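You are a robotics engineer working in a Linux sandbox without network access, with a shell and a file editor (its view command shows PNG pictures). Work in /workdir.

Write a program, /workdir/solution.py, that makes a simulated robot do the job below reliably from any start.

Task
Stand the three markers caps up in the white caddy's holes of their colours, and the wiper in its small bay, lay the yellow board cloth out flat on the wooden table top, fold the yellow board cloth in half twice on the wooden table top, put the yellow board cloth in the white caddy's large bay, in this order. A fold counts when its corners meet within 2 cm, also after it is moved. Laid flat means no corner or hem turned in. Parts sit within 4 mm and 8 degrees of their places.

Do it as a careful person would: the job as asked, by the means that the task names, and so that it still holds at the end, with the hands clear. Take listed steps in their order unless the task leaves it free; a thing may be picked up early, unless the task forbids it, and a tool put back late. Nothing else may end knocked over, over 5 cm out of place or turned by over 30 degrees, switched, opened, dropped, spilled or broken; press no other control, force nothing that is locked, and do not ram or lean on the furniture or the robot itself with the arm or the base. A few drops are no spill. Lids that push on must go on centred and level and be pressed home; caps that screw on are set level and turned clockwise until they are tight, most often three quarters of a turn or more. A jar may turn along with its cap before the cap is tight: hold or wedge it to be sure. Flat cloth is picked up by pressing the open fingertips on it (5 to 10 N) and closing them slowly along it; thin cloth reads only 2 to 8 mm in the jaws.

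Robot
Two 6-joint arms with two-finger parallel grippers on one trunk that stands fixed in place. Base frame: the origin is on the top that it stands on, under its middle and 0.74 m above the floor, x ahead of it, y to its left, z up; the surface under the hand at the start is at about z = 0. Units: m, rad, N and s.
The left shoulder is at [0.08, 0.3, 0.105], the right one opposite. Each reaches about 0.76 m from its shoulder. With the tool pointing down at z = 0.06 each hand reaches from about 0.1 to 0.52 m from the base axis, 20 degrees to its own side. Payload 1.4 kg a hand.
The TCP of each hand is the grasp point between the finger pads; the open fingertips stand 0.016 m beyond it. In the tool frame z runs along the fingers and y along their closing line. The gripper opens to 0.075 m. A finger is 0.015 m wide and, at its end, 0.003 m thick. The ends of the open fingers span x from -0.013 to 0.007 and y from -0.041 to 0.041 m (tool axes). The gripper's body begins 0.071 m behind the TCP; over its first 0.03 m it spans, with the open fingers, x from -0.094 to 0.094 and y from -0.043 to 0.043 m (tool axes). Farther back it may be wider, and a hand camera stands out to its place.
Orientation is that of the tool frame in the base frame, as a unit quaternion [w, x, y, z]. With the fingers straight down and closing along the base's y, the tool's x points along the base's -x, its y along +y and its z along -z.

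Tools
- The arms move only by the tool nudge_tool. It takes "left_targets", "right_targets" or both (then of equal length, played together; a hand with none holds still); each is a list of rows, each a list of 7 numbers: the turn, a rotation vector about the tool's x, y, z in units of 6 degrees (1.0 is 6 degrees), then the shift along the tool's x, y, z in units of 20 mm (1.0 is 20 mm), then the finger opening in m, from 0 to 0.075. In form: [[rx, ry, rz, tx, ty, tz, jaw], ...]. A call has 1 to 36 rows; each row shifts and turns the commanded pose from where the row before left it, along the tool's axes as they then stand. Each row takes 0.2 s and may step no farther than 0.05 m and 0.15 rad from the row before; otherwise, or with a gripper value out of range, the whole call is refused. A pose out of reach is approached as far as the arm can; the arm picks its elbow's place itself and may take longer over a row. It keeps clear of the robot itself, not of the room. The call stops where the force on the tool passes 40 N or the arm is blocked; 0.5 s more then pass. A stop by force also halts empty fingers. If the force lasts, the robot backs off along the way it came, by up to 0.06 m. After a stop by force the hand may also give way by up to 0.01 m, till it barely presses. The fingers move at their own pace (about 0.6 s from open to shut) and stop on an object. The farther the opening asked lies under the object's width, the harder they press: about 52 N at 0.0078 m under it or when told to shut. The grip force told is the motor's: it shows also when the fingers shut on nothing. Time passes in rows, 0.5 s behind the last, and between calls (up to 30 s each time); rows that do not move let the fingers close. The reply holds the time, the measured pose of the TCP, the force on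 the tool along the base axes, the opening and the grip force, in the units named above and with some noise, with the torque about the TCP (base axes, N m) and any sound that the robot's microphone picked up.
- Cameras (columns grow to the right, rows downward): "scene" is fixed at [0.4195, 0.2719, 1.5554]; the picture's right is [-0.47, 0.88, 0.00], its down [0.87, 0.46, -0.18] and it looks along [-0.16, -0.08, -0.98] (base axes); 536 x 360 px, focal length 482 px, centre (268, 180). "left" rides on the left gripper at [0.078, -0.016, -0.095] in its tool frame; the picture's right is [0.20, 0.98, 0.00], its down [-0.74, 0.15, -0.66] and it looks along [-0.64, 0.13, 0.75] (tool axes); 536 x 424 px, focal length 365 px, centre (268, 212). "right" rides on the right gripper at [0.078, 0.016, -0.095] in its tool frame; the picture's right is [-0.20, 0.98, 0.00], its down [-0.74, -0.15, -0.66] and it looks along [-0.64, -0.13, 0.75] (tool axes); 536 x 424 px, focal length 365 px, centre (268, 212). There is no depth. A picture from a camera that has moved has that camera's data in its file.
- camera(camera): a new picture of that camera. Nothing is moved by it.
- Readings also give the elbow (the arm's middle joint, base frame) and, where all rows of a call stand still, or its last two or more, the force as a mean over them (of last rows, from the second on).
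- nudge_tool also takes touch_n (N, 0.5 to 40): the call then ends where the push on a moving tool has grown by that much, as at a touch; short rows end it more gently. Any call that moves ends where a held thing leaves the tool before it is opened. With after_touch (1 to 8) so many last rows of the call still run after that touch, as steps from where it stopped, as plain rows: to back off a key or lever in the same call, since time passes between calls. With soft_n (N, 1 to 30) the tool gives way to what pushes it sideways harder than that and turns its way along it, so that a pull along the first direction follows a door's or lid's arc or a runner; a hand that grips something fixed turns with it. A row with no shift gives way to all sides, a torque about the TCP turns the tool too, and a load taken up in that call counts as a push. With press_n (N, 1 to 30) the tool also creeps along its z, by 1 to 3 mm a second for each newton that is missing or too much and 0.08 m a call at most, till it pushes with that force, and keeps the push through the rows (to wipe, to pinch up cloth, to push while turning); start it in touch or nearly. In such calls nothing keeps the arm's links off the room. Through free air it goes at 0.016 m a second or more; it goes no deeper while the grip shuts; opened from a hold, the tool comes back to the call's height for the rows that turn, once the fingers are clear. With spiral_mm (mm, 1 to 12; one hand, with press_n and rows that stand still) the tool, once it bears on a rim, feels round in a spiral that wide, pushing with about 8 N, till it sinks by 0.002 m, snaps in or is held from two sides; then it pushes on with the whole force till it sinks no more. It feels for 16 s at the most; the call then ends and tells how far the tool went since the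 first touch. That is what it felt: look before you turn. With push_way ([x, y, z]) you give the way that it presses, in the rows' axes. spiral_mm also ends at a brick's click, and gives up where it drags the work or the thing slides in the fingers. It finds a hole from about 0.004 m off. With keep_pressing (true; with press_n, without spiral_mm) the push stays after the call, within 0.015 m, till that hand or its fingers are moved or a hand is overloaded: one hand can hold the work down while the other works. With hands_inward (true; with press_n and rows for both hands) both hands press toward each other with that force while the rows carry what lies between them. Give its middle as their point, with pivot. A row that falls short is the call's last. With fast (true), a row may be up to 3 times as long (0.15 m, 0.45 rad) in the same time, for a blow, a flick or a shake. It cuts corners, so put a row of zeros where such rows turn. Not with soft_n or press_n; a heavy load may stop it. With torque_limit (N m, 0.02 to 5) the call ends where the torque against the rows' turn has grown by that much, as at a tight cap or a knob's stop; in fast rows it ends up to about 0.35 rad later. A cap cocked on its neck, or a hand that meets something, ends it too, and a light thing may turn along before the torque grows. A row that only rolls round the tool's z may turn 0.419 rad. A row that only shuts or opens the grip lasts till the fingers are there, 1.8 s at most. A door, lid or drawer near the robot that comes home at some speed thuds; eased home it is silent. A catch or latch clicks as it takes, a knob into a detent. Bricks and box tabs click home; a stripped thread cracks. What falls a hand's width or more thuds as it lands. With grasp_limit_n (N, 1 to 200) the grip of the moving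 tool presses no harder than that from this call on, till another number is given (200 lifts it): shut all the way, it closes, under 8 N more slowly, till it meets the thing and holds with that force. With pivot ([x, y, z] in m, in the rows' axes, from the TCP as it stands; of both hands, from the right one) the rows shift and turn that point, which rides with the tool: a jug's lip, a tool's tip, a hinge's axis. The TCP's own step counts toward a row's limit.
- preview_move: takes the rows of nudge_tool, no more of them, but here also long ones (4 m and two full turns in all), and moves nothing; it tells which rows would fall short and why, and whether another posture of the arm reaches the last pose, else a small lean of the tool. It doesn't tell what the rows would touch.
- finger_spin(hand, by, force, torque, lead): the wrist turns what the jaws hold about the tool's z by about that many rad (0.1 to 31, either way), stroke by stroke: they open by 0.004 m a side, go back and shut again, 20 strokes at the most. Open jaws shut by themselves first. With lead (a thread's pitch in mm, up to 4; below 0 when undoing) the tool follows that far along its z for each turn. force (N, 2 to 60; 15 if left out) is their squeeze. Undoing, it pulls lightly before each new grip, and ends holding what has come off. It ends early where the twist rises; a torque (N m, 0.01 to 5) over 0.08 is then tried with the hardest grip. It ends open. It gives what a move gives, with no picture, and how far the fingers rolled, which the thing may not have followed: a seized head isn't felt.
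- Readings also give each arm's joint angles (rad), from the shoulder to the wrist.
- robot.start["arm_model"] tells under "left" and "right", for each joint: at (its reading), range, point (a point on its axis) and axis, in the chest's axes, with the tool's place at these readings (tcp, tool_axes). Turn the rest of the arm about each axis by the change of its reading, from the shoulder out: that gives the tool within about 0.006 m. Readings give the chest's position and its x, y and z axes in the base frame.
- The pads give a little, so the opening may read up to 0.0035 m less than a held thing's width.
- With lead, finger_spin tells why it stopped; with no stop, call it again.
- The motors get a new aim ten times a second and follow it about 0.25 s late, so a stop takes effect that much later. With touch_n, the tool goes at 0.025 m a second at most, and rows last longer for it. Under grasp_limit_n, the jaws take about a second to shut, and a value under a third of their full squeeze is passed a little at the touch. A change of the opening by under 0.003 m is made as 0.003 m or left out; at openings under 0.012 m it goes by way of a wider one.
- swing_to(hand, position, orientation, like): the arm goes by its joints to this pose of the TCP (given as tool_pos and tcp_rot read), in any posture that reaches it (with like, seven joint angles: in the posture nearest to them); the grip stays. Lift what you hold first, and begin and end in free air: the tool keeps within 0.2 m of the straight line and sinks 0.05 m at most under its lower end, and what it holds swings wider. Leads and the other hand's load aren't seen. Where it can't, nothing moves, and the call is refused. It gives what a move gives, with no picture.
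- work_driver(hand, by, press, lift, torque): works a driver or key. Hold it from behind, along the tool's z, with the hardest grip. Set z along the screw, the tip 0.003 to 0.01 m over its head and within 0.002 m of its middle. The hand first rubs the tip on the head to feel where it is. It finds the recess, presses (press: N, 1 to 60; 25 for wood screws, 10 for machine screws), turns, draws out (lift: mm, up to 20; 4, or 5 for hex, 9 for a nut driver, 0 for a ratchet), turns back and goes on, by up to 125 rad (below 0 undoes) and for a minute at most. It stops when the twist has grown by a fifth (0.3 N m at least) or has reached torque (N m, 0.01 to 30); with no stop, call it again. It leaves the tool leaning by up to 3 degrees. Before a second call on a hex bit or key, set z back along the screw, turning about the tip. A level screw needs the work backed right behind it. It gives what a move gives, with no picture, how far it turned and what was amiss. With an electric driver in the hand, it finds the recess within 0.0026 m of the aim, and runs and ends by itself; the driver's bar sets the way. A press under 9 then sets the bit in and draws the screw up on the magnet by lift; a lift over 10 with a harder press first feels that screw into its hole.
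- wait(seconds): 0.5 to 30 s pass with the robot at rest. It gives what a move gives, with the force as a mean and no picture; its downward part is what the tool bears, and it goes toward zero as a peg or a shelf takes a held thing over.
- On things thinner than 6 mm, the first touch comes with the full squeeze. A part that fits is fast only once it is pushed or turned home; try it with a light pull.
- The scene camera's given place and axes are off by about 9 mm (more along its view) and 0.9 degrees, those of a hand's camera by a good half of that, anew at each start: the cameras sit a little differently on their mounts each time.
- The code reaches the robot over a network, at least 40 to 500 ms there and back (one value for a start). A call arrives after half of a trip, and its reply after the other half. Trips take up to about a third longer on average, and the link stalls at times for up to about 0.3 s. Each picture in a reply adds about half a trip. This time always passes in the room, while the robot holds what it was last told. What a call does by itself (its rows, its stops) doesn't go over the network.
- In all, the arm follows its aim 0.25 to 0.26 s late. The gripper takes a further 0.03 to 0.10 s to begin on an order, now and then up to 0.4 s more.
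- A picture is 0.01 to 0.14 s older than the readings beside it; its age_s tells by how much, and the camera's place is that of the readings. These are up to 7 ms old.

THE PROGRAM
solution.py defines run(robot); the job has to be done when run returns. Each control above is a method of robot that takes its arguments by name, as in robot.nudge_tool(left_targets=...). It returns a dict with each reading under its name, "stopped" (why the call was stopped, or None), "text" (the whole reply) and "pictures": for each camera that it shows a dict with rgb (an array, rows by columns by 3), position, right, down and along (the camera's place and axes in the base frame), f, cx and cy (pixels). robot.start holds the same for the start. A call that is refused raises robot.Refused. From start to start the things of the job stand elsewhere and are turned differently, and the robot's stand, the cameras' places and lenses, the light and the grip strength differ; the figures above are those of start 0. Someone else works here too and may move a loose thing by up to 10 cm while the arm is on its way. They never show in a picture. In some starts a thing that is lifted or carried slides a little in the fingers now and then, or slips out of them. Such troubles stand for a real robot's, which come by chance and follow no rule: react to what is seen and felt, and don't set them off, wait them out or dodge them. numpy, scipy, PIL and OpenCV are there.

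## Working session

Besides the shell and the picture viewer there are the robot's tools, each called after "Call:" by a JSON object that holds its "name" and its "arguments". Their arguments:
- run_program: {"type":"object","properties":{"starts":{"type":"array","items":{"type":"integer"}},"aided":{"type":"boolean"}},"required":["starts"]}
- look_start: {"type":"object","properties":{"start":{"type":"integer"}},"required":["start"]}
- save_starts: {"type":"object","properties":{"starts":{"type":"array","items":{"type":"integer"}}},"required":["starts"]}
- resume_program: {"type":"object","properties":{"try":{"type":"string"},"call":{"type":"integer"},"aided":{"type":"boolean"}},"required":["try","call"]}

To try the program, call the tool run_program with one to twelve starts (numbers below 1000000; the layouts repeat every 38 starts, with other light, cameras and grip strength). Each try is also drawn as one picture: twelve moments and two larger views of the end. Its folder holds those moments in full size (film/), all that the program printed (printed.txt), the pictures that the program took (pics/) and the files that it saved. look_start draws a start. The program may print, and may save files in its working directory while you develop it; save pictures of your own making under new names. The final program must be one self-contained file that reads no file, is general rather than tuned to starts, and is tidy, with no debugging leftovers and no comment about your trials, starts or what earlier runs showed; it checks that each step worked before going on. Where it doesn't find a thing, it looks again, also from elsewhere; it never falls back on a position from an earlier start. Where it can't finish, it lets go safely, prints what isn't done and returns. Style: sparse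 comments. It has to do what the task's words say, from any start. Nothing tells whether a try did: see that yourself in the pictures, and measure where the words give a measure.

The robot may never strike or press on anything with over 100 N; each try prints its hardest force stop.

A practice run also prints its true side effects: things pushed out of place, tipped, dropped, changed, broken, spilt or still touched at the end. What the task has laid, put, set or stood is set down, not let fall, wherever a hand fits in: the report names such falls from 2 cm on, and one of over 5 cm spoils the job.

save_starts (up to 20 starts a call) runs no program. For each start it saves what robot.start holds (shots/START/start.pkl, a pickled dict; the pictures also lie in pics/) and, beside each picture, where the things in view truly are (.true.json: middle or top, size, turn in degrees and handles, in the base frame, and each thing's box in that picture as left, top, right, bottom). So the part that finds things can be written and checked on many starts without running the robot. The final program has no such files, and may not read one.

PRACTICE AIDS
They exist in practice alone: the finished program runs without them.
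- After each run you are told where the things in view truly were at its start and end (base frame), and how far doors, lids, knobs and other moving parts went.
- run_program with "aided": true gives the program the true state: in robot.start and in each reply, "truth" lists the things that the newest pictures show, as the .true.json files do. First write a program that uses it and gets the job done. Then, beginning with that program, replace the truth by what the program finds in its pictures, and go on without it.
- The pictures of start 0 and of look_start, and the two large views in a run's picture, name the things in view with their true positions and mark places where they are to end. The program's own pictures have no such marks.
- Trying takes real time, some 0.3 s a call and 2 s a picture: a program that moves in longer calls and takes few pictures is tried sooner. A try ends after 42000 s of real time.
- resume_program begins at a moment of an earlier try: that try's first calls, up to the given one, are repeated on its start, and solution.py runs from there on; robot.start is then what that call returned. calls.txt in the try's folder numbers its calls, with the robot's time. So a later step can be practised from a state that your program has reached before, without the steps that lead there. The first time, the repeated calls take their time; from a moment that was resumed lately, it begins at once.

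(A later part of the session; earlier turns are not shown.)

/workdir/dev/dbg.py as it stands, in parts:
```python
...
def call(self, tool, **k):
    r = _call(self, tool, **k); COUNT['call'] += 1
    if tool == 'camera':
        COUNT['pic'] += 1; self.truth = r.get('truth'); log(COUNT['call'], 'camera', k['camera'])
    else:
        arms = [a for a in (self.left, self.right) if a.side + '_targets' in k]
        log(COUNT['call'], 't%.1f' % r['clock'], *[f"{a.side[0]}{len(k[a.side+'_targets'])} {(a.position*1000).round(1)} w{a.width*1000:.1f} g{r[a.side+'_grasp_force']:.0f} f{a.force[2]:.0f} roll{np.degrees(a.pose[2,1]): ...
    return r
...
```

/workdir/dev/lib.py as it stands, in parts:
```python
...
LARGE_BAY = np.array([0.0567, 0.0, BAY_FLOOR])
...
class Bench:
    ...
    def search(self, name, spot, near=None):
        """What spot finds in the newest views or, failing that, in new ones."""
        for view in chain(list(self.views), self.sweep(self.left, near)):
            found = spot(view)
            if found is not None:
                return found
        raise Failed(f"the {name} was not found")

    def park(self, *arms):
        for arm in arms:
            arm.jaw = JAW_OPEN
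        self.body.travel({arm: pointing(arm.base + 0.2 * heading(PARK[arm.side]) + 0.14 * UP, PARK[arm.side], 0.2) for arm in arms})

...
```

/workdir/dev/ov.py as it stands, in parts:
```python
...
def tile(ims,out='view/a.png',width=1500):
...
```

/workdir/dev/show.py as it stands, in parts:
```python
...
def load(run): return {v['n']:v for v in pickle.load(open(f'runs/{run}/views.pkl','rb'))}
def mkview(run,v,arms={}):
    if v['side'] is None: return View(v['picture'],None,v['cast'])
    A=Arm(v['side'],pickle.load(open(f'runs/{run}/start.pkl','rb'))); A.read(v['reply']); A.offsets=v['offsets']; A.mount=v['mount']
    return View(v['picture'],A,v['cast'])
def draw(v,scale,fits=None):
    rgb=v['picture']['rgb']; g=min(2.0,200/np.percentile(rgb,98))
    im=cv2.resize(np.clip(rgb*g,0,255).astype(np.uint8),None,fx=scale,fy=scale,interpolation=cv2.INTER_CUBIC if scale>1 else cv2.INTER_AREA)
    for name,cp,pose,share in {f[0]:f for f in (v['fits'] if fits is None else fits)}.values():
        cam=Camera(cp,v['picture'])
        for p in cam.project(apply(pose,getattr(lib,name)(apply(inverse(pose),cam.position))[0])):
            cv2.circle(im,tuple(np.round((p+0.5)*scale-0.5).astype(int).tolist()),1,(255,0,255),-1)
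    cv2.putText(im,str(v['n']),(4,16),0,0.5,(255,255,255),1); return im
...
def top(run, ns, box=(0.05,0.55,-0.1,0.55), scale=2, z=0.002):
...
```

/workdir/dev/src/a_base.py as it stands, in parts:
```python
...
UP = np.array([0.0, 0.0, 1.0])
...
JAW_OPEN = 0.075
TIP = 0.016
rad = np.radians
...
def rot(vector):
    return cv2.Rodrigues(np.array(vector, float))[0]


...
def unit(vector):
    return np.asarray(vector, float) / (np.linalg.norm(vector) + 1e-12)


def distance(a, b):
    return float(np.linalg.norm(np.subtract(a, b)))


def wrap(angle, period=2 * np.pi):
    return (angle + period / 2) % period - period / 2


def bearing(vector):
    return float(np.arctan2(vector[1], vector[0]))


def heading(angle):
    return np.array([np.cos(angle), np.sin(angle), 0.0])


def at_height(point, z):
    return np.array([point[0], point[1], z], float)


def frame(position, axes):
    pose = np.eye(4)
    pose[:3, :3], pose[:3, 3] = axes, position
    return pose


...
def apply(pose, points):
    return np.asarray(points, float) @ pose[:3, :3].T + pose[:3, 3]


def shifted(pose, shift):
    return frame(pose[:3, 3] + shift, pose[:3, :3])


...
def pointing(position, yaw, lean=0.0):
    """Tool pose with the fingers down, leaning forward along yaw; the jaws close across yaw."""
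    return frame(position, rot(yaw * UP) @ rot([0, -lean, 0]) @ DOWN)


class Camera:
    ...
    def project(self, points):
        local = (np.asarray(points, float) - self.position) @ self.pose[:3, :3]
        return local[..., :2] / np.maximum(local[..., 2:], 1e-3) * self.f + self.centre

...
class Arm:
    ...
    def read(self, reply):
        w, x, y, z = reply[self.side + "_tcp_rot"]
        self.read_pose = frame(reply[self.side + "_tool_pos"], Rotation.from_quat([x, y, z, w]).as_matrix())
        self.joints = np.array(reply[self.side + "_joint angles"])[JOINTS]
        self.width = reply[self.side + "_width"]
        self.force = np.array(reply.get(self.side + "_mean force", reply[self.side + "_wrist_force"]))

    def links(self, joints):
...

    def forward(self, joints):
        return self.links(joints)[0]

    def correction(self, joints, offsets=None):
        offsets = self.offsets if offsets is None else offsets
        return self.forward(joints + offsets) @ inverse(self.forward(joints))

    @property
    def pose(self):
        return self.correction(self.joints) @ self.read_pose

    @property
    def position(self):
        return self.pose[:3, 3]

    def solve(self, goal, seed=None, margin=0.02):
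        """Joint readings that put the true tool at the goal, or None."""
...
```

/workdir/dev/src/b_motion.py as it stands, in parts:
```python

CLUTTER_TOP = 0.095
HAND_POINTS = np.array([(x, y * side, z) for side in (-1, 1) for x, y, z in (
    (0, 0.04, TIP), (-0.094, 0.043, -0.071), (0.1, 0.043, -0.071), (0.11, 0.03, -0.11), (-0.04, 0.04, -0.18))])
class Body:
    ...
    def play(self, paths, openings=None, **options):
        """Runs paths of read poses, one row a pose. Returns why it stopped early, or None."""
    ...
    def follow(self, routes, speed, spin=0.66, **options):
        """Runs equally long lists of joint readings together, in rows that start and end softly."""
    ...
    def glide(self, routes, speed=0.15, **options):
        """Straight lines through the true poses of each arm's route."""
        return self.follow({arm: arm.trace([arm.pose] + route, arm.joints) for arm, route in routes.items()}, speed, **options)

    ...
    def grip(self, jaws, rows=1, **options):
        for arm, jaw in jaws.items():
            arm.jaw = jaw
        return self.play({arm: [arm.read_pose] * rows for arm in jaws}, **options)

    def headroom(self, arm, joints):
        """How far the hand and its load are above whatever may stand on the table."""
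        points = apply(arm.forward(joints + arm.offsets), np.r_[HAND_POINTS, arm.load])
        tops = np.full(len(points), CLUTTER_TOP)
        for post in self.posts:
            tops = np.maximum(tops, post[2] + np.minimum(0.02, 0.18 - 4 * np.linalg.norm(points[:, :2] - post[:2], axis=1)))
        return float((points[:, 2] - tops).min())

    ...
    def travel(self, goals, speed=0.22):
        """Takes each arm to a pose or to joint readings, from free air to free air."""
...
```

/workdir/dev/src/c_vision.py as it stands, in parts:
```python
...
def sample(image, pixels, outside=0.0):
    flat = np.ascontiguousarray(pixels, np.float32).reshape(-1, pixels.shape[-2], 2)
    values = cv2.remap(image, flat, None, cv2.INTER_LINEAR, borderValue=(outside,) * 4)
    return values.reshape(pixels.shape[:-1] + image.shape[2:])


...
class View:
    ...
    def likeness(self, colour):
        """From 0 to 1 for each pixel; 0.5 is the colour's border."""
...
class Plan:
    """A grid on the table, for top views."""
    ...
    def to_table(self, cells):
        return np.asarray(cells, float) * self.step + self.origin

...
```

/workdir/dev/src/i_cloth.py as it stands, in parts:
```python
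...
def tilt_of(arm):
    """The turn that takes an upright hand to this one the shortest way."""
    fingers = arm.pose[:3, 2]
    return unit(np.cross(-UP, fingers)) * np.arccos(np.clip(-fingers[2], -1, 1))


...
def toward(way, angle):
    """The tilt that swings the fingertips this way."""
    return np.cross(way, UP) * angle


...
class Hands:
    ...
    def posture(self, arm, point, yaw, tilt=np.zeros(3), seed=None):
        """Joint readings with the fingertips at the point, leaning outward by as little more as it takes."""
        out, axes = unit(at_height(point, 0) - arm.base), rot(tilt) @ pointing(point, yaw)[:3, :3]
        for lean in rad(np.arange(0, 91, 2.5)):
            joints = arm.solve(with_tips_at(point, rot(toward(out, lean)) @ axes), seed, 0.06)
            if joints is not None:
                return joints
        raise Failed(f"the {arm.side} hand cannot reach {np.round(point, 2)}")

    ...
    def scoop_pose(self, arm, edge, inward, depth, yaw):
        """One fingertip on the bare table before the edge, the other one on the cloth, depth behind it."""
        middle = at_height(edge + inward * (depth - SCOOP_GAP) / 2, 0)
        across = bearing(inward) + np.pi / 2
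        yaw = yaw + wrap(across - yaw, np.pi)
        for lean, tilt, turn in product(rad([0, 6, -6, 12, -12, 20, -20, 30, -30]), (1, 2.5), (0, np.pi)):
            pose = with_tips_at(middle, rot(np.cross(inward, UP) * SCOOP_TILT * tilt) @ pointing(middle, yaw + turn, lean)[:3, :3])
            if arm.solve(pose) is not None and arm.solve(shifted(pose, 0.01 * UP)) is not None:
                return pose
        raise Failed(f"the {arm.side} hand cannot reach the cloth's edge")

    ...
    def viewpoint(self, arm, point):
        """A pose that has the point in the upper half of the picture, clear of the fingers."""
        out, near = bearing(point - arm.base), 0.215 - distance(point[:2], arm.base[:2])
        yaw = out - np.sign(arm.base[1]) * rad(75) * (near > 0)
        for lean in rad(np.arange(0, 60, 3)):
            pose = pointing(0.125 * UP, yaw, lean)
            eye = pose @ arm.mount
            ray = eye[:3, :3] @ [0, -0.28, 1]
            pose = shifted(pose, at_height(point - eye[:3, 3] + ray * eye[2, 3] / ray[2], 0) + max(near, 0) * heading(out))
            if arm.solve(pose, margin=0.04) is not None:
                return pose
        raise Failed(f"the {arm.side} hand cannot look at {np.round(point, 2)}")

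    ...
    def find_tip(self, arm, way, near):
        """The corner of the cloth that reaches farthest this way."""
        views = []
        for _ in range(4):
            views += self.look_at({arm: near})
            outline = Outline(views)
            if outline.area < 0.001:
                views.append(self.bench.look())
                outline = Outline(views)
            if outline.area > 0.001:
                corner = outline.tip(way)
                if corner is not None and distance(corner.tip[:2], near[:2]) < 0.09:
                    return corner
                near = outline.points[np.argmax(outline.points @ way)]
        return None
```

View /workdir/view/a.png

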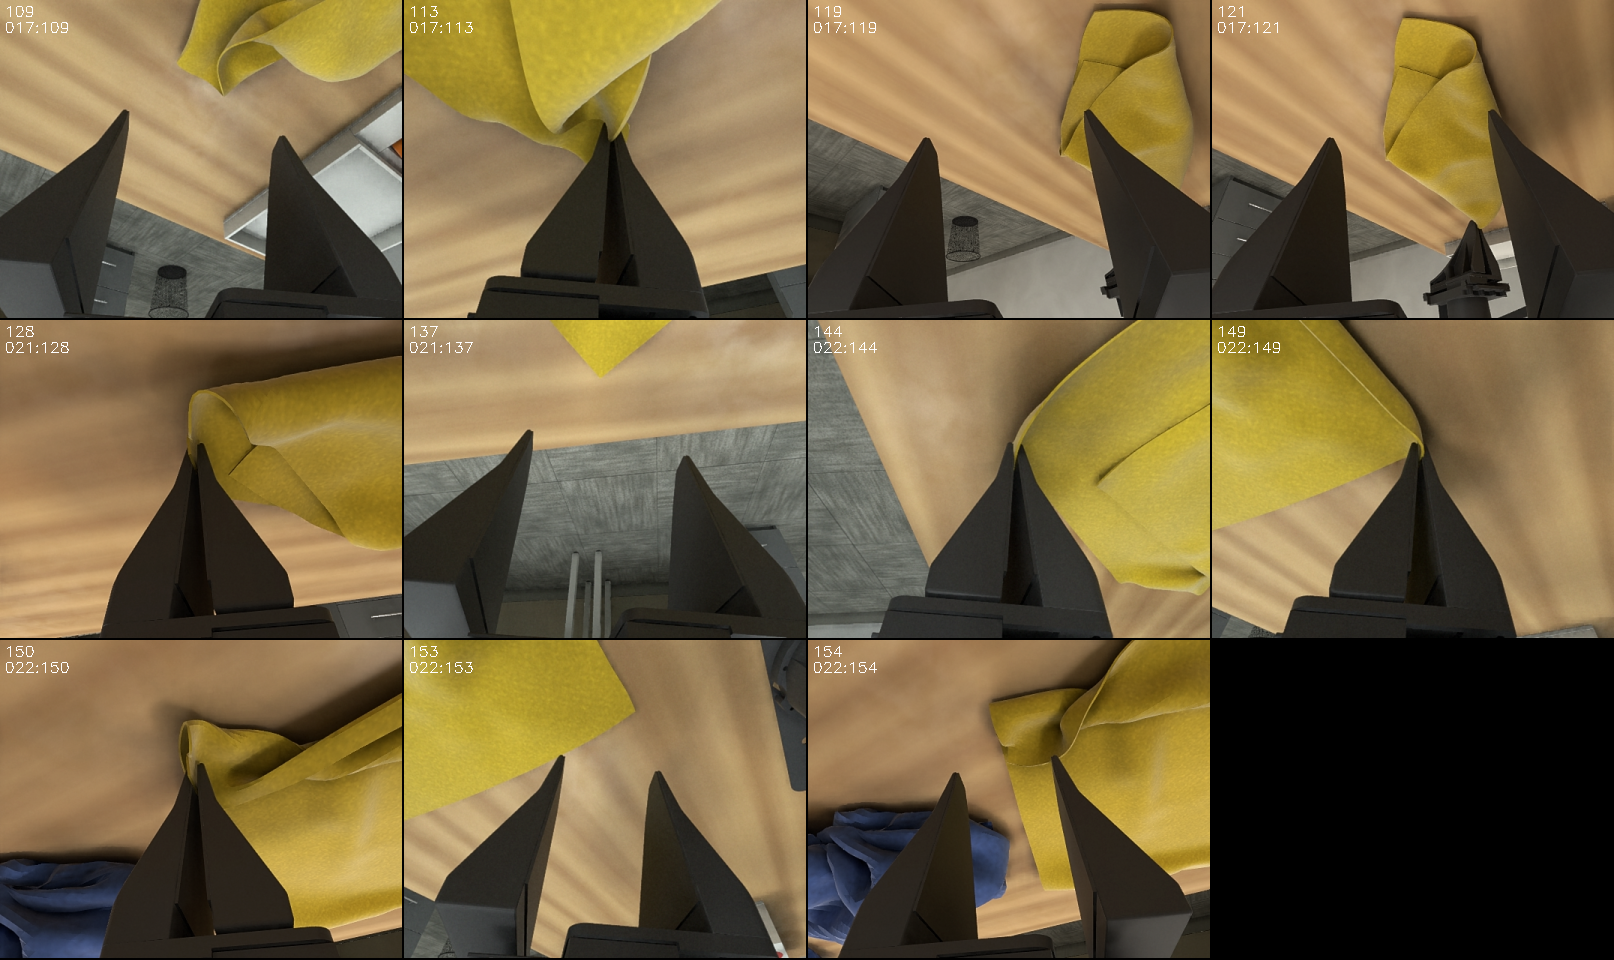

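```bash
cd /workdir; mkdir -p dev/old; cp dev/src/i_cloth.py dev/old/i_cloth_v1.py; cp dev/src/h_outline.py dev/old/h_outline_v1.py
python3 - <<'E'
def sub(p,a,b):
    s=open(p).read(); assert s.count(a)==1,(p,a,s.count(a)); open(p,'w').write(s.replace(a,b))
sub('dev/src/a_base.py','''        self.force = np.array(reply.get(self.side + "_mean force", reply[self.side + "_wrist_force"]))
''','''        self.squeeze = reply[self.side + "_grasp_force"]
''')
sub('dev/src/a_base.py','''    def correction(self, joints, offsets=None):''','''    def skeleton(self, joints):
        """Points along the links, the hand and its camera."""
        pose, points, _ = self.links(joints + self.offsets)
        bends = np.r_[points, apply(pose, [[0, 0, -0.1], [0.1, 0, -0.11], [0, 0, -0.09], [0, 0, -0.02]])]
        return np.concatenate([np.linspace(a, b, int(distance(a, b) / 0.025) + 2) for a, b in zip(bends, bends[1:])])

    def correction(self, joints, offsets=None):''')
sub('dev/src/b_motion.py','''    def headroom(self, arm, joints):''','''    def other(self, arm):
        return self.right if arm is self.left else self.left

    def apart(self, postures):
        """Whether the arms keep clear of each other; an arm that is not named stays as it is."""
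        left, right = (arm.skeleton(postures.get(arm, arm.joints)) for arm in (self.left, self.right))
        return np.linalg.norm(left[:, None] - right, axis=2).min() > ARM_GAP

    def headroom(self, arm, joints):''')
sub('dev/src/b_motion.py','CLUTTER_TOP = 0.095\n','CLUTTER_TOP, ARM_GAP = 0.095, 0.125\n')
sub('dev/src/c_vision.py','''    @property
    def tool_camera(self):''','''    def mask_arm(self, arm):
        camera = self.camera
        for point in arm.skeleton(arm.joints):
            depth = (point - camera.position) @ camera.pose[:3, 2]
            if depth > 0.06:
                cv2.circle(self.clear, np.round(camera.project(point)).astype(int).tolist(), int(0.055 * camera.f / depth), 0, -1)

    @property
    def tool_camera(self):''')
sub('dev/dbg.py'," f{a.force[2]:.0f} roll"," f{r[a.side+'_wrist_force'][2]:.0f} roll")
E
cat > dev/src/h_outline.py <<'E'


CLOTH_SIDE = 0.295
TABLE = Plan((-0.05, 0.65), (-0.3, 0.9), 0.002)


def top_view(views, colours, z):
    """How like the colours each cell of the table is, and how far off the nearest camera that saw it was."""
    total, weights = 0, 1e-9
    for view in views:
        eye = view.camera.position
        weight = (TABLE.draw(view, view.clear, z) > 0.99) / ((TABLE.x - eye[0]) ** 2 + (TABLE.y - eye[1]) ** 2 + eye[2] ** 2) ** 4
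        total = total + weight * TABLE.draw(view, np.max([view.likeness(colour) for colour in colours], 0), z)
        weights = weights + weight
    return total / weights, np.float32(weights ** -0.125)


class Corner:
    """A corner of the cloth's outline: its tip, the way into it, and its angle."""

    def __init__(self, tip, first, second):
        self.tip, self.inward = tip, unit(first + second)
        self.angle = float(np.arccos(np.clip(first @ second, -1, 1)))


class Outline:
    """The cloth's outline on the table, pieced together from views."""

    def __init__(self, views, z=0.002):
        yellow, ranges = top_view(views, ["yellow"], z)
        mask = cv2.morphologyEx(np.uint8(yellow > 0.5), cv2.MORPH_OPEN, np.ones((2, 2), np.uint8))
        contours = cv2.findContours(cv2.morphologyEx(mask, cv2.MORPH_CLOSE, np.ones((7, 7), np.uint8)),
                                    cv2.RETR_EXTERNAL, cv2.CHAIN_APPROX_NONE)[0]
        cells = max(contours, key=cv2.contourArea)[:, 0] if contours else np.zeros((1, 2), np.int32)
        self.share = cv2.contourArea(cells) * (TABLE.step / CLOTH_SIDE) ** 2
        self.found = self.share > 0.015
        cells = ndimage.gaussian_filter1d(cells.astype(float), 1.0, axis=0, mode="wrap")
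        closed = np.r_[cells, cells[:1]]
        lengths = np.r_[0, np.cumsum(np.linalg.norm(np.diff(closed, axis=0), axis=1))]
        cells = np.stack([np.interp(np.arange(0, lengths[-1] + 1e-6, 1.0), lengths, column) for column in closed.T], 1)
        self.points = np.c_[TABLE.to_table(cells), np.zeros(len(cells))]
        self.ranges = sample(cv2.dilate(ranges, np.ones((5, 5), np.uint8)), cells, 10.0)
        self.seen = self.ranges < 2

    def corner(self, index, reach=0.04):
        steps = np.arange(3, int(reach / TABLE.step))
        edges = []
        for sign in (-1, 1):
            points = self.points[(index + sign * steps) % len(self.points)]
            way = np.linalg.svd(points - points.mean(0), full_matrices=False)[2][0]
            edges.append(way * np.sign(way @ (points[-1] - points[0])))
        return Corner(self.points[index], *edges)

    def tip(self, way, near=None, radius=0.04):
        """The corner that reaches farthest this way, or None if that is not in sight or not near."""
        gaps = np.zeros(len(self.points)) if near is None else np.linalg.norm(self.points[:, :2] - near[:2], axis=1)
        index = int(np.argmax(self.points @ way - 10 * (gaps > radius)))
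        if self.found and gaps[index] < radius - 0.005 and self.seen[np.arange(index - 4, index + 5) % len(gaps)].all():
            return self.corner(index)
        return None

    def edge(self, near, inward, radius=0.025):
        """Where the outline crosses the line that runs inward through this point, or None."""
        offsets = self.points[self.seen] - at_height(near, 0)
        along = offsets[(np.abs(offsets @ np.cross(UP, inward)) < 0.012) & (np.abs(offsets @ inward) < radius)] @ inward
        return at_height(near, 0) + inward * np.median(along) if self.found and len(along) > 2 else None

    def quad(self, ahead):
        """The four outermost corners, for sides that run about along and across this way."""
        angle = rad(cv2.minAreaRect(np.float32(self.points[:, :2] * 1000))[2])
        ahead = heading(bearing(ahead) + wrap(angle - bearing(ahead), np.pi / 2))
        return Quad(self, [int(np.argmax(self.points @ (x * ahead + y * np.cross(UP, ahead))))
                           for x, y in ((-1, 1), (-1, -1), (1, -1), (1, 1))])


class Quad:
    """Corners: near left, near right, far right, far left. Side k runs from corner k to the next one."""

    def __init__(self, outline, indices):
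        self.share, self.corners = outline.share, outline.points[indices]
        self.middle = self.corners.mean(0)
        sides = np.roll(self.corners, -1, 0) - self.corners
        self.lengths = np.linalg.norm(sides, axis=1)
        self.along = sides / (self.lengths[:, None] + 1e-9)
        self.inward = np.cross(UP, self.along)
        self.ahead = unit(self.inward[0] - self.inward[2])
        self.skews = np.abs(np.arcsin((self.along * np.roll(self.along, 1, 0)).sum(1).clip(-1, 1)))
        depths = np.abs(((outline.points[:, None] - self.corners) * self.inward).sum(2))
        self.dents = np.array([depths[depths.argmin(1) == k, k].max(initial=0) for k in range(4)])

    def on_side(self, k, inset):
        """The point of side k that is this far from its first corner or, below zero, from its second one."""
        return self.corners[(k + (inset < 0)) % 4] + self.along[k] * inset

    def measures(self, depth, width, slack, dent):
        """Whether it is a rectangle of this size."""
        return (np.abs(self.lengths - [width, depth, width, depth]).max() < slack and self.dents.max() < dent
                and self.skews.max() < rad(10))
E
cat > dev/src/i_hands.py <<'E'


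FINGER_END = np.array([0.003, 0, TIP])
PINCH = 0.0016
UPRIGHT = np.zeros(3)


class Lost(Exception):
    """The cloth is not where it should be."""


def tips_of(arm):
    return apply(arm.pose, FINGER_END)


def tilt_of(arm):
    """The turn that takes an upright hand to this one the shortest way."""
    fingers = arm.pose[:3, 2]
    return unit(np.cross(-UP, fingers)) * np.arccos(np.clip(-fingers[2], -1, 1))


def yaw_of(arm):
    return bearing(-rot(-tilt_of(arm)) @ arm.pose[:3, 0])


def toward(way, angle):
    """The tilt that swings the fingertips this way."""
    return np.cross(way, UP) * angle


def with_tips_at(point, axes):
    return frame(point - axes @ FINGER_END, axes)


def holds_cloth(arm):
    return arm.jaw < 0.005 and arm.squeeze > 1.5


class Grasp:
    """Where to take the cloth: at a point of its outline, closing along the way inward. A tip may be taken askew."""

    def __init__(self, point, inward, is_tip=False, yaw=None, lean=0.0):
        self.point, self.inward, self.is_tip, self.yaw, self.lean = point, inward, is_tip, yaw, lean

    def poses(self, arm, jaw, gap, tilt):
        """Tool poses with one fingertip on the table, a gap before the outline, and the other one on the cloth."""
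        wanted = bearing(self.point - arm.base) if self.yaw is None else self.yaw
        turns = (0, 15, -15, 30, -30, 45, -45) if self.is_tip else (0,)
        leans = (0, 5, -5, 10, -10, 15, 20, 25, -15, -20) if self.yaw is None else (0, 4, 8, 12, 16)
        options = sorted(product(turns, leans, (0, 180) if self.yaw is None else (0,)), key=lambda option: np.abs(option) @ [1, 1.2, 0.1])
        for turn, lean, flip in rad(options):
            inward = rot(turn * UP) @ self.inward
            yaw = wanted + wrap(bearing(inward) + np.pi / 2 - wanted, np.pi) + flip
            axes = rot(toward(inward, tilt)) @ pointing(UP, yaw, self.lean + lean)[:3, :3]
            yield with_tips_at(self.point - inward * gap + axes[:, 1] * np.sign(axes[:, 1] @ inward) * jaw / 2, axes)

    def in_sight(self, outline):
        if not self.is_tip:
            return outline.edge(self.point, self.inward)
        corner = outline.tip(-self.inward, self.point)
        return corner and corner.tip


class Hands:
    """Looks at, pinches and carries cloth."""

    def __init__(self, bench):
        self.bench, self.body = bench, bench.body
        self.left, self.right = bench.left, bench.right

    def posture(self, arm, point, yaw, tilt=UPRIGHT, seed=None):
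        """Joint readings with the fingertips at the point, leaning outward by as little more as it takes."""
        out, axes = unit(at_height(point, 0) - arm.base), rot(tilt) @ pointing(point, yaw)[:3, :3]
        for lean in rad(np.arange(0, 91, 2.5)):
            joints = arm.solve(with_tips_at(point, rot(toward(out, lean)) @ axes), seed, 0.06)
            if joints is not None:
                return joints
        raise Lost(f"the {arm.side} hand cannot reach {np.round(point, 2)}")

    def carry(self, routes, speed=0.15):
        """Moves the fingertips in straight lines through each arm's list of (point, yaw, tilt)."""
        stops = {arm: np.array([np.hstack(stop) for stop in [(tips_of(arm), yaw_of(arm), tilt_of(arm))] + route])
                 for arm, route in routes.items()}
        counts = np.max([np.linalg.norm(np.diff(rows[:, :3], axis=0), axis=1) for rows in stops.values()], 0) // 0.03 + 1
        joints = {}
        for arm, rows in stops.items():
            out = np.array([bearing(row[:3] - arm.base) for row in rows])
            rows[:, 3] = out + wrap(rows[:, 3] - out)
            joints[arm] = [arm.joints]
            for a, b, count in zip(rows, rows[1:], counts):
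                for row in np.linspace(a, b, int(count) + 1)[1:]:
                    joints[arm].append(self.posture(arm, row[:3], row[3], row[4:], joints[arm][-1]))
        holding, done = [arm for arm in routes if holds_cloth(arm)], 0
        for _ in range(3):
            stopped = self.body.follow({arm: route[min(done + 1, len(route) - 1):] for arm, route in joints.items()}, speed)
            if not all(map(holds_cloth, holding)):
                raise Lost("the cloth slipped out")
            if not stopped:
                return
            done = int(np.argmin(sum(np.linalg.norm(np.subtract(route, arm.joints), axis=1) for arm, route in joints.items())))
        raise Lost(stopped)

    def shift(self, arms, step):
        self.carry({arm: [(tips_of(arm) + step, yaw_of(arm), tilt_of(arm))] for arm in arms})

    def let_go(self, arms, jaw=0.04):
        self.body.grip({arm: jaw for arm in arms})
        self.shift(arms, 0.05 * UP)

    def scoop(self, grasps, jaw, gap, tilt=rad(4), follow=0.001, z=0.002):
        """Presses the open fingertips down across the outline and closes them slowly."""
        body, poses, hovers = self.body, {}, {}
        for arm, grasp in grasps.items():
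            for pose in grasp.poses(arm, jaw, gap, tilt):
                hovers[arm] = arm.solve(shifted(pose, 0.028 * UP), margin=0.04)
                if hovers[arm] is not None and arm.solve(pose, hovers[arm]) is not None:
                    poses[arm], arm.jaw = pose, jaw
                    break
            else:
                raise Lost(f"the {arm.side} hand cannot reach the cloth")
        self.go_clear(hovers)
        for arm, grasp in grasps.items():
            point = grasp.in_sight(Outline([self.look(arm)], z))
            if point is None:
                raise Lost("the cloth has moved")
            poses[arm] = shifted(poses[arm], point - grasp.point)
        body.glide({arm: [shifted(pose, 0.01 * UP), shifted(pose, -0.003 * UP)] for arm, pose in poses.items()}, 0.07)
        press = dict(press_n=7, push_way=unit(sum(-pose[2, :3] for pose in poses.values())).tolist())
        body.grip({arm: jaw for arm in poses}, 2, **press)
        shares, paths = np.r_[np.arange(1, 7) / 6, 1], {}
        for arm, pose in poses.items():
            roll = np.arcsin(arm.pose[2, 1]) - np.arcsin(pose[2, 1])
            level = arm.read_pose @ frame(FINGER_END, rot([roll, 0, 0])) @ frame(-FINGER_END, np.eye(3))
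            paths[arm] = [shifted(level, grasps[arm].inward * share * follow) for share in shares]
        body.play(paths, 1 - shares * (1 - PINCH / jaw), **press)
        if not all(map(holds_cloth, poses)):
            raise Lost("the fingers closed on nothing")

    def go_clear(self, postures):
        """Travels to the joint readings; an idle arm that would be in the way is parked first."""
        if not self.body.apart(postures):
            idle = [arm for arm in (self.left, self.right) if arm not in postures and not holds_cloth(arm)]
            if idle:
                self.bench.park(*idle)
        self.body.travel(postures)

    def look(self, arm=None):
        view = self.bench.look(arm)
        for other in (self.left, self.right):
            if other is not arm:
                view.mask_arm(other)
        return view

    def viewpoint(self, arm, point):
        """Joint readings that have the point in the upper half of the picture, clear of the fingers."""
        out, near = bearing(point - arm.base), 0.215 - distance(point[:2], arm.base[:2])
        yaw = out - np.sign(arm.base[1]) * rad(75) * (near > 0)
        for lean in rad(np.arange(0, 60, 3)):
            pose = pointing(0.125 * UP, yaw, lean)
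            eye = pose @ arm.mount
            ray = eye[:3, :3] @ [0, -0.28, 1]
            pose = shifted(pose, at_height(point - eye[:3, 3] + ray * eye[2, 3] / ray[2], 0) + max(near, 0) * heading(out))
            joints = arm.solve(pose, margin=0.04)
            if joints is not None:
                return joints
        raise Lost(f"the {arm.side} hand cannot look at {np.round(point, 2)}")

    def look_at(self, points):
        """A view of each arm's point."""
        postures = {arm: self.viewpoint(arm, point) for arm, point in points.items()}
        if len(points) > 1 and not self.body.apart(postures):
            return [view for arm in points for view in self.look_at({arm: points[arm]})]
        for arm in points:
            arm.jaw = JAW_OPEN
        self.go_clear(postures)
        return [self.look(arm) for arm in points]

    def look_around(self, points):
        """Views of all the points, each by the arm on its side."""
        queues = {self.left: [p for p in points if p[1] > 0.08], self.right: [p for p in points if p[1] <= 0.08]}
        views = []
        while any(queues.values()):
            views += self.look_at({arm: queue.pop(0) for arm, queue in queues.items() if queue})
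        return views

    def measure(self, points, z=0.002):
        """The cloth's whole outline. The looks begin at these points."""
        views, visited = self.look_around(points), list(points)
        if not Outline(views).found:
            self.bench.views = []
            views = [self.look()]
            views.append(self.bench.search("cloth", lambda view: view if Outline([view]).share > 0.06 else None))
        for _ in range(5):
            outline = Outline(views, z)
            blind = outline.points[outline.ranges > 0.36]
            novelty = np.linalg.norm(blind[:, None] - visited, axis=2).min(1)
            if len(blind) < 12 or novelty.max() < 0.05:
                break
            visited.append(blind[np.argsort(novelty)[len(blind) * 3 // 4]])
            views += self.look_around(visited[-1:])
        return Outline(views, z)

    def find_tip(self, arm, way, near):
        """The corner of the cloth that reaches farthest this way."""
        views = []
        for _ in range(4):
            views += self.look_at({arm: near})
            outline = Outline(views)
            if not outline.found:
                break
            corner = outline.tip(way)
            if corner is not None and distance(corner.tip, near) < 0.09:
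                return corner
            near = outline.points[np.argmax(outline.points @ way)]
        raise Lost("no corner was found")
E
rm dev/src/i_cloth.py
cat > dev/src/j_cloth.py <<'E'


AHEAD, LEFT = heading(0), heading(np.pi / 2)
HEM_INSET, HEM_LEAN = 0.045, rad(17)


def square_at(middle, depth=CLOTH_SIDE, width=CLOTH_SIDE):
    return [middle + AHEAD * x * depth / 2 + LEFT * y * width / 2 for x, y in ((-1, 1), (-1, -1), (1, -1), (1, 1))]


class Cloth:
    """Spreads, folds and stows the cloth."""

    def __init__(self, bench):
        self.bench, self.hands = bench, Hands(bench)
        self.left, self.right = bench.left, bench.right
        self.spot, self.table_edge = None, None

    def find_spot(self):
        """Picks the free place, before both arms and at the table's far edge, where the cloth is to lie."""
        views = self.hands.look_at({self.left: np.array([0.42, 0.2, 0]), self.right: np.array([0.3, -0.06, 0])})
        bare, ranges = top_view(views, ["wood", "yellow"], 0.0)
        blocked = cv2.morphologyEx(np.uint8((bare < 0.5) & (ranges < 2)), cv2.MORPH_OPEN, np.ones((5, 5), np.uint8)) > 0
        beyond = np.where(blocked & (TABLE.x > 0.35), TABLE.x, 0.5).min(1)
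        self.table_edge = float(np.median(beyond[np.abs(TABLE.y[:, 0] - 0.15) < 0.1]))
        x = self.table_edge - 0.022 - CLOTH_SIDE / 2
        clutter = TABLE.y[blocked & (np.abs(TABLE.x - x) < CLOTH_SIDE / 2) & (TABLE.y < 0.02)]
        self.spot = np.array([x, max(0.1, clutter.max(initial=-1) + 0.012 + CLOTH_SIDE / 2), 0])

    def both(self, middles, span, lean=0.0):
        """Routes that keep the hands a span apart, facing each other, around each (x, y, z, angle of their line)."""
        return {arm: [(np.array(middle[:3]) + sign * heading(middle[3]) * span / 2, middle[3] + np.pi * (sign > 0),
                       toward(-sign * heading(middle[3]), lean)) for middle in middles]
                for arm, sign in ((self.left, 1), (self.right, -1))}

    def lay(self, span, short):
        """Lets the cloth hang from both hands and draws it over the table's edge onto its spot."""
        start, (x, y, _), out = (tips_of(self.left) + tips_of(self.right)) / 2, self.spot, self.table_edge + 0.055
        line, square, near = bearing(tips_of(self.left) - tips_of(self.right)), np.pi / 2, x - CLOTH_SIDE / 2 + short
        self.hands.carry(self.both([(*start[:2], 0.15, (line + square) / 2), (0.42, y, 0.32, square), (out, y, 0.31, square),
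                                    (out, y, 0.17, square), (near + 0.025, y, 0.02, square), (near, y, 0.01, square)],
                                   span, HEM_LEAN), 0.2)
        self.hands.let_go([self.left, self.right])

    def unfurl(self, outline, way):
        """Hung from any point, the cloth ends in a corner; hung from both of them, in a corner next to that one."""
        hands, left, right, (x, y, _) = self.hands, self.left, self.right, self.spot
        index = int(np.argmax(outline.points @ way))
        first = outline.corner(index + 40 * (outline.share > 0.45) - len(outline.points))
        inward = first.inward if first.angle < rad(130) else unit(outline.points.mean(0) - first.tip)
        hands.scoop({left: Grasp(first.tip, inward, is_tip=outline.share <= 0.45)}, 0.042, 0.008)
        end = np.array([x, y + 0.27, 0.03])
        hands.carry({left: [(at_height(tips_of(left), 0.2), yaw_of(left), UPRIGHT), (np.array([x, y - 0.08, 0.44]), rad(-30), UPRIGHT),
                            (np.array([x, y - 0.06, 0.34]), rad(-30), UPRIGHT), (end, 0.3, UPRIGHT)]}, 0.22)
        second = hands.find_tip(right, -LEFT, at_height(end, 0) - 0.31 * LEFT)
        hands.scoop({right: Grasp(second.tip, second.inward, is_tip=True)}, 0.026, 0.006)
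        span, line = distance(tips_of(left)[:2], tips_of(right)[:2]) + 0.01, rad(80)
        middles = [(x, y + 0.12, 0.12), (x + 0.06, y + 0.08, 0.3), (x + 0.13, y + 0.06, 0.28), (x + 0.13, y + 0.06, 0.24),
                   (x - 0.11, y + 0.08, 0.03)]
        hands.carry({arm: [(middle + sign * heading(line) * span / 2, yaw, UPRIGHT) for middle in middles]
                     for arm, sign, yaw in ((left, 1, 0.3), (right, -1, 0.0))}, 0.2)
        hands.let_go([left])
        third = hands.find_tip(left, heading(line - np.pi / 2), np.array([x + 0.1, y + 0.05, 0]))
        hands.scoop({left: Grasp(third.tip, third.inward, is_tip=True)}, 0.026, 0.006)
        self.lay(min(distance(tips_of(left), tips_of(right)) + 0.02, CLOTH_SIDE - 0.028), 0.015)

    def take_hem(self, quad, side):
        """Takes the near or the far hem with both hands, away from its corners so that they stay flat."""
        grasps = {}
        for arm, sign in ((self.left, 1), (self.right, -1)):
            sign *= 1 - side
            grasps[arm] = Grasp(quad.on_side(side, sign * HEM_INSET), quad.inward[side], yaw=bearing(sign * quad.along[side]), lean=HEM_LEAN)
        self.hands.scoop(grasps, 0.028, 0.005)
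        return grasps

    def is_flat(self, quad):
        return quad.measures(CLOTH_SIDE, CLOTH_SIDE, 0.02, 0.013) and quad.share > 0.92

    def is_handy(self, quad):
        return np.abs(quad.corners - square_at(self.spot)).max() < 0.05 and quad.corners[:, 0].max() < self.table_edge

    def spread(self, outline, turn):
        """Returns the corners of the cloth once it lies flat on its spot."""
        for attempt in range(4):
            quad = outline.quad(AHEAD)
            if self.is_flat(quad) and self.is_handy(quad):
                return quad
            flaws = {side: abs(quad.lengths[side] - CLOTH_SIDE) + quad.dents[side] + 0.005 * (side == 0) for side in (0, 2)}
            side = min(flaws, key=flaws.get)
            if quad.share > 0.6 and flaws[side] < 0.07:
                self.take_hem(quad, side)
                self.lay(distance(tips_of(self.left), tips_of(self.right)), 0.012)
            else:
                self.unfurl(outline, heading(rad([0, -50, 40][(turn + attempt) % 3])))
            outline = self.hands.measure(square_at(self.spot))
        raise Lost("the cloth does not lie flat")

    def fold_over(self, holds, way, depth):
        """holds: for each hand its lean, the corner beside it, the one that this is to meet, and the ways along their hems."""
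        hands, insets, targets = self.hands, {}, {}
        starts = {arm: (at_height(tips_of(arm), 0), yaw_of(arm)) for arm in holds}
        for arm, (_, corner, target, hem, _) in holds.items():
            insets[arm], targets[arm] = (starts[arm][0] - corner) @ hem, target

        def stops(arm, places):
            (start, yaw), (lean, *_, hem) = starts[arm], holds[arm]
            end = targets[arm] + hem * insets[arm] - way * (depth - 0.008)
            return [(start + (end - start) * share + z * UP, yaw, toward(hem, lean)) for share, z in places]

        hands.carry({arm: stops(arm, [(0.05, 0.04), (0.25, 0.077), (0.5, 0.1), (0.7, 0.08)]) for arm in holds}, 0.13)
        for arm in holds:
            corner = Outline([hands.look(arm)]).tip(unit(way - holds[arm][-1]), targets[arm])
            if corner is not None and abs(corner.angle - np.pi / 2) < 0.5:
                targets[arm] = corner.tip
        hands.carry({arm: stops(arm, [(0.95, 0.033), (1.0, 0.011)]) for arm in holds}, 0.13)
        hands.let_go(list(holds))
        return list(targets.values())

    def fold_once(self, quad):
        """Lays the near half on the far half."""
        self.take_hem(quad, 0)
        corners, along = quad.corners, quad.along
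        met = self.fold_over({self.left: (HEM_LEAN, corners[0], corners[3], along[0], -along[2]),
                              self.right: (HEM_LEAN, corners[1], corners[2], -along[0], along[2])}, quad.ahead, 0.023)
        strip = self.hands.measure([corner - quad.ahead * CLOTH_SIDE / 4 for corner in met], 0.004).quad(quad.ahead)
        if not strip.measures(CLOTH_SIDE / 2, CLOTH_SIDE, 0.025, 0.025):
            raise Lost("the first fold went wrong")
        return strip

    def fold_again(self, strip):
        """Lays the left half on the right half."""
        self.bench.park(self.right)
        way, jaw, gap = unit(strip.inward[3] - strip.inward[1]), 0.038, 0.005
        self.hands.scoop({self.left: Grasp(strip.on_side(3, 0.068), strip.inward[3])}, jaw, gap, z=0.004)
        met, = self.fold_over({self.left: (0.0, strip.corners[3], strip.corners[2], strip.along[3], -strip.along[1])}, way, jaw - gap)
        packet = self.hands.measure([met - (strip.ahead + way) * CLOTH_SIDE / 4 - way * 0.04], 0.007).quad(strip.ahead)
        if not packet.measures(CLOTH_SIDE / 2, CLOTH_SIDE / 2, 0.03, 0.025):
            raise Lost("the second fold went wrong")
        return packet

    def stow(self, packet):
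        """Draws the folded cloth by its spine over the rim and into the bay."""
        hands, arm, caddy = self.hands, self.left, self.bench.caddy
        hands.scoop({arm: Grasp(packet.on_side(3, packet.lengths[3] / 2), packet.inward[3])}, 0.036, 0.011, rad(8), 0.01, 0.008)
        bay, way = apply(caddy, LARGE_BAY * [1, 1, 0]), unit(caddy[:3, 1] * np.sign(caddy[1, 1]))
        yaw = yaw_of(arm) + wrap(bearing(way) - bearing(-packet.inward[3]))
        first = (tips_of(arm) + 0.03 * UP - 0.02 * packet.inward[3], yaw_of(arm), UPRIGHT)
        hands.carry({arm: [first] + [(bay + way * s + z * UP, yaw, UPRIGHT) for s, z in ((-0.25, 0.04), (-0.13, 0.06), (-0.03, 0.06))]})
        hands.carry({arm: [(bay + way * s + z * UP, yaw, UPRIGHT) for s, z in ((0.04, 0.04), (0.063, 0.018))]}, 0.08)
        hands.let_go([arm], 0.03)
        return hands.measure([bay], 0.012)
E
dev/build.sh; cat dev/build.sh; python3 - <<'E'
import sys; sys.path.insert(0,'/workdir/dev')
from show import *
np.set_printoptions(precision=3,suppress=True,linewidth=200)
V=load('024_start3'); vs=[mkview('024_start3',V[n]) for n in (177,178,180,181)]
o=Outline(vs); q=o.quad(AHEAD); print(o.share,q.corners,q.lengths,q.dents,np.degrees(q.skews),np.percentile(o.ranges,[50,90,100]),(o.ranges>.36).sum())
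bare,ranges=top_view(vs,['wood','yellow'],0.0)
im=np.uint8(np.dstack([bare*255,bare*255,(ranges>2)*255])).transpose(1,0,2)[::-1,::-1]
t=top('024_start3',(177,178,180,181),box=(-0.05,0.65,-0.3,0.9),scale=1)[0]
tile([np.ascontiguousarray(im),t],width=1620)
E
```

```text
#!/bin/bash
cd /workdir
cat dev/src/*.py > dev/lib.py
if [ -n "$1" ]; then cat dev/lib.py "${@/#/dev/}" > solution.py; else cp dev/lib.py solution.py; fi
python3 -m py_compile solution.py
0.9818328066647517 [[ 0.171  0.273  0.   ]
 [ 0.14  -0.01   0.   ]
 [ 0.419 -0.052  0.   ]
 [ 0.459  0.237  0.   ]] [0.285 0.282 0.293 0.29 ] [0.006 0.003 0.003 0.006] [0.936 2.457 0.714 0.806] [0.263 0.314 0.497] 20
```

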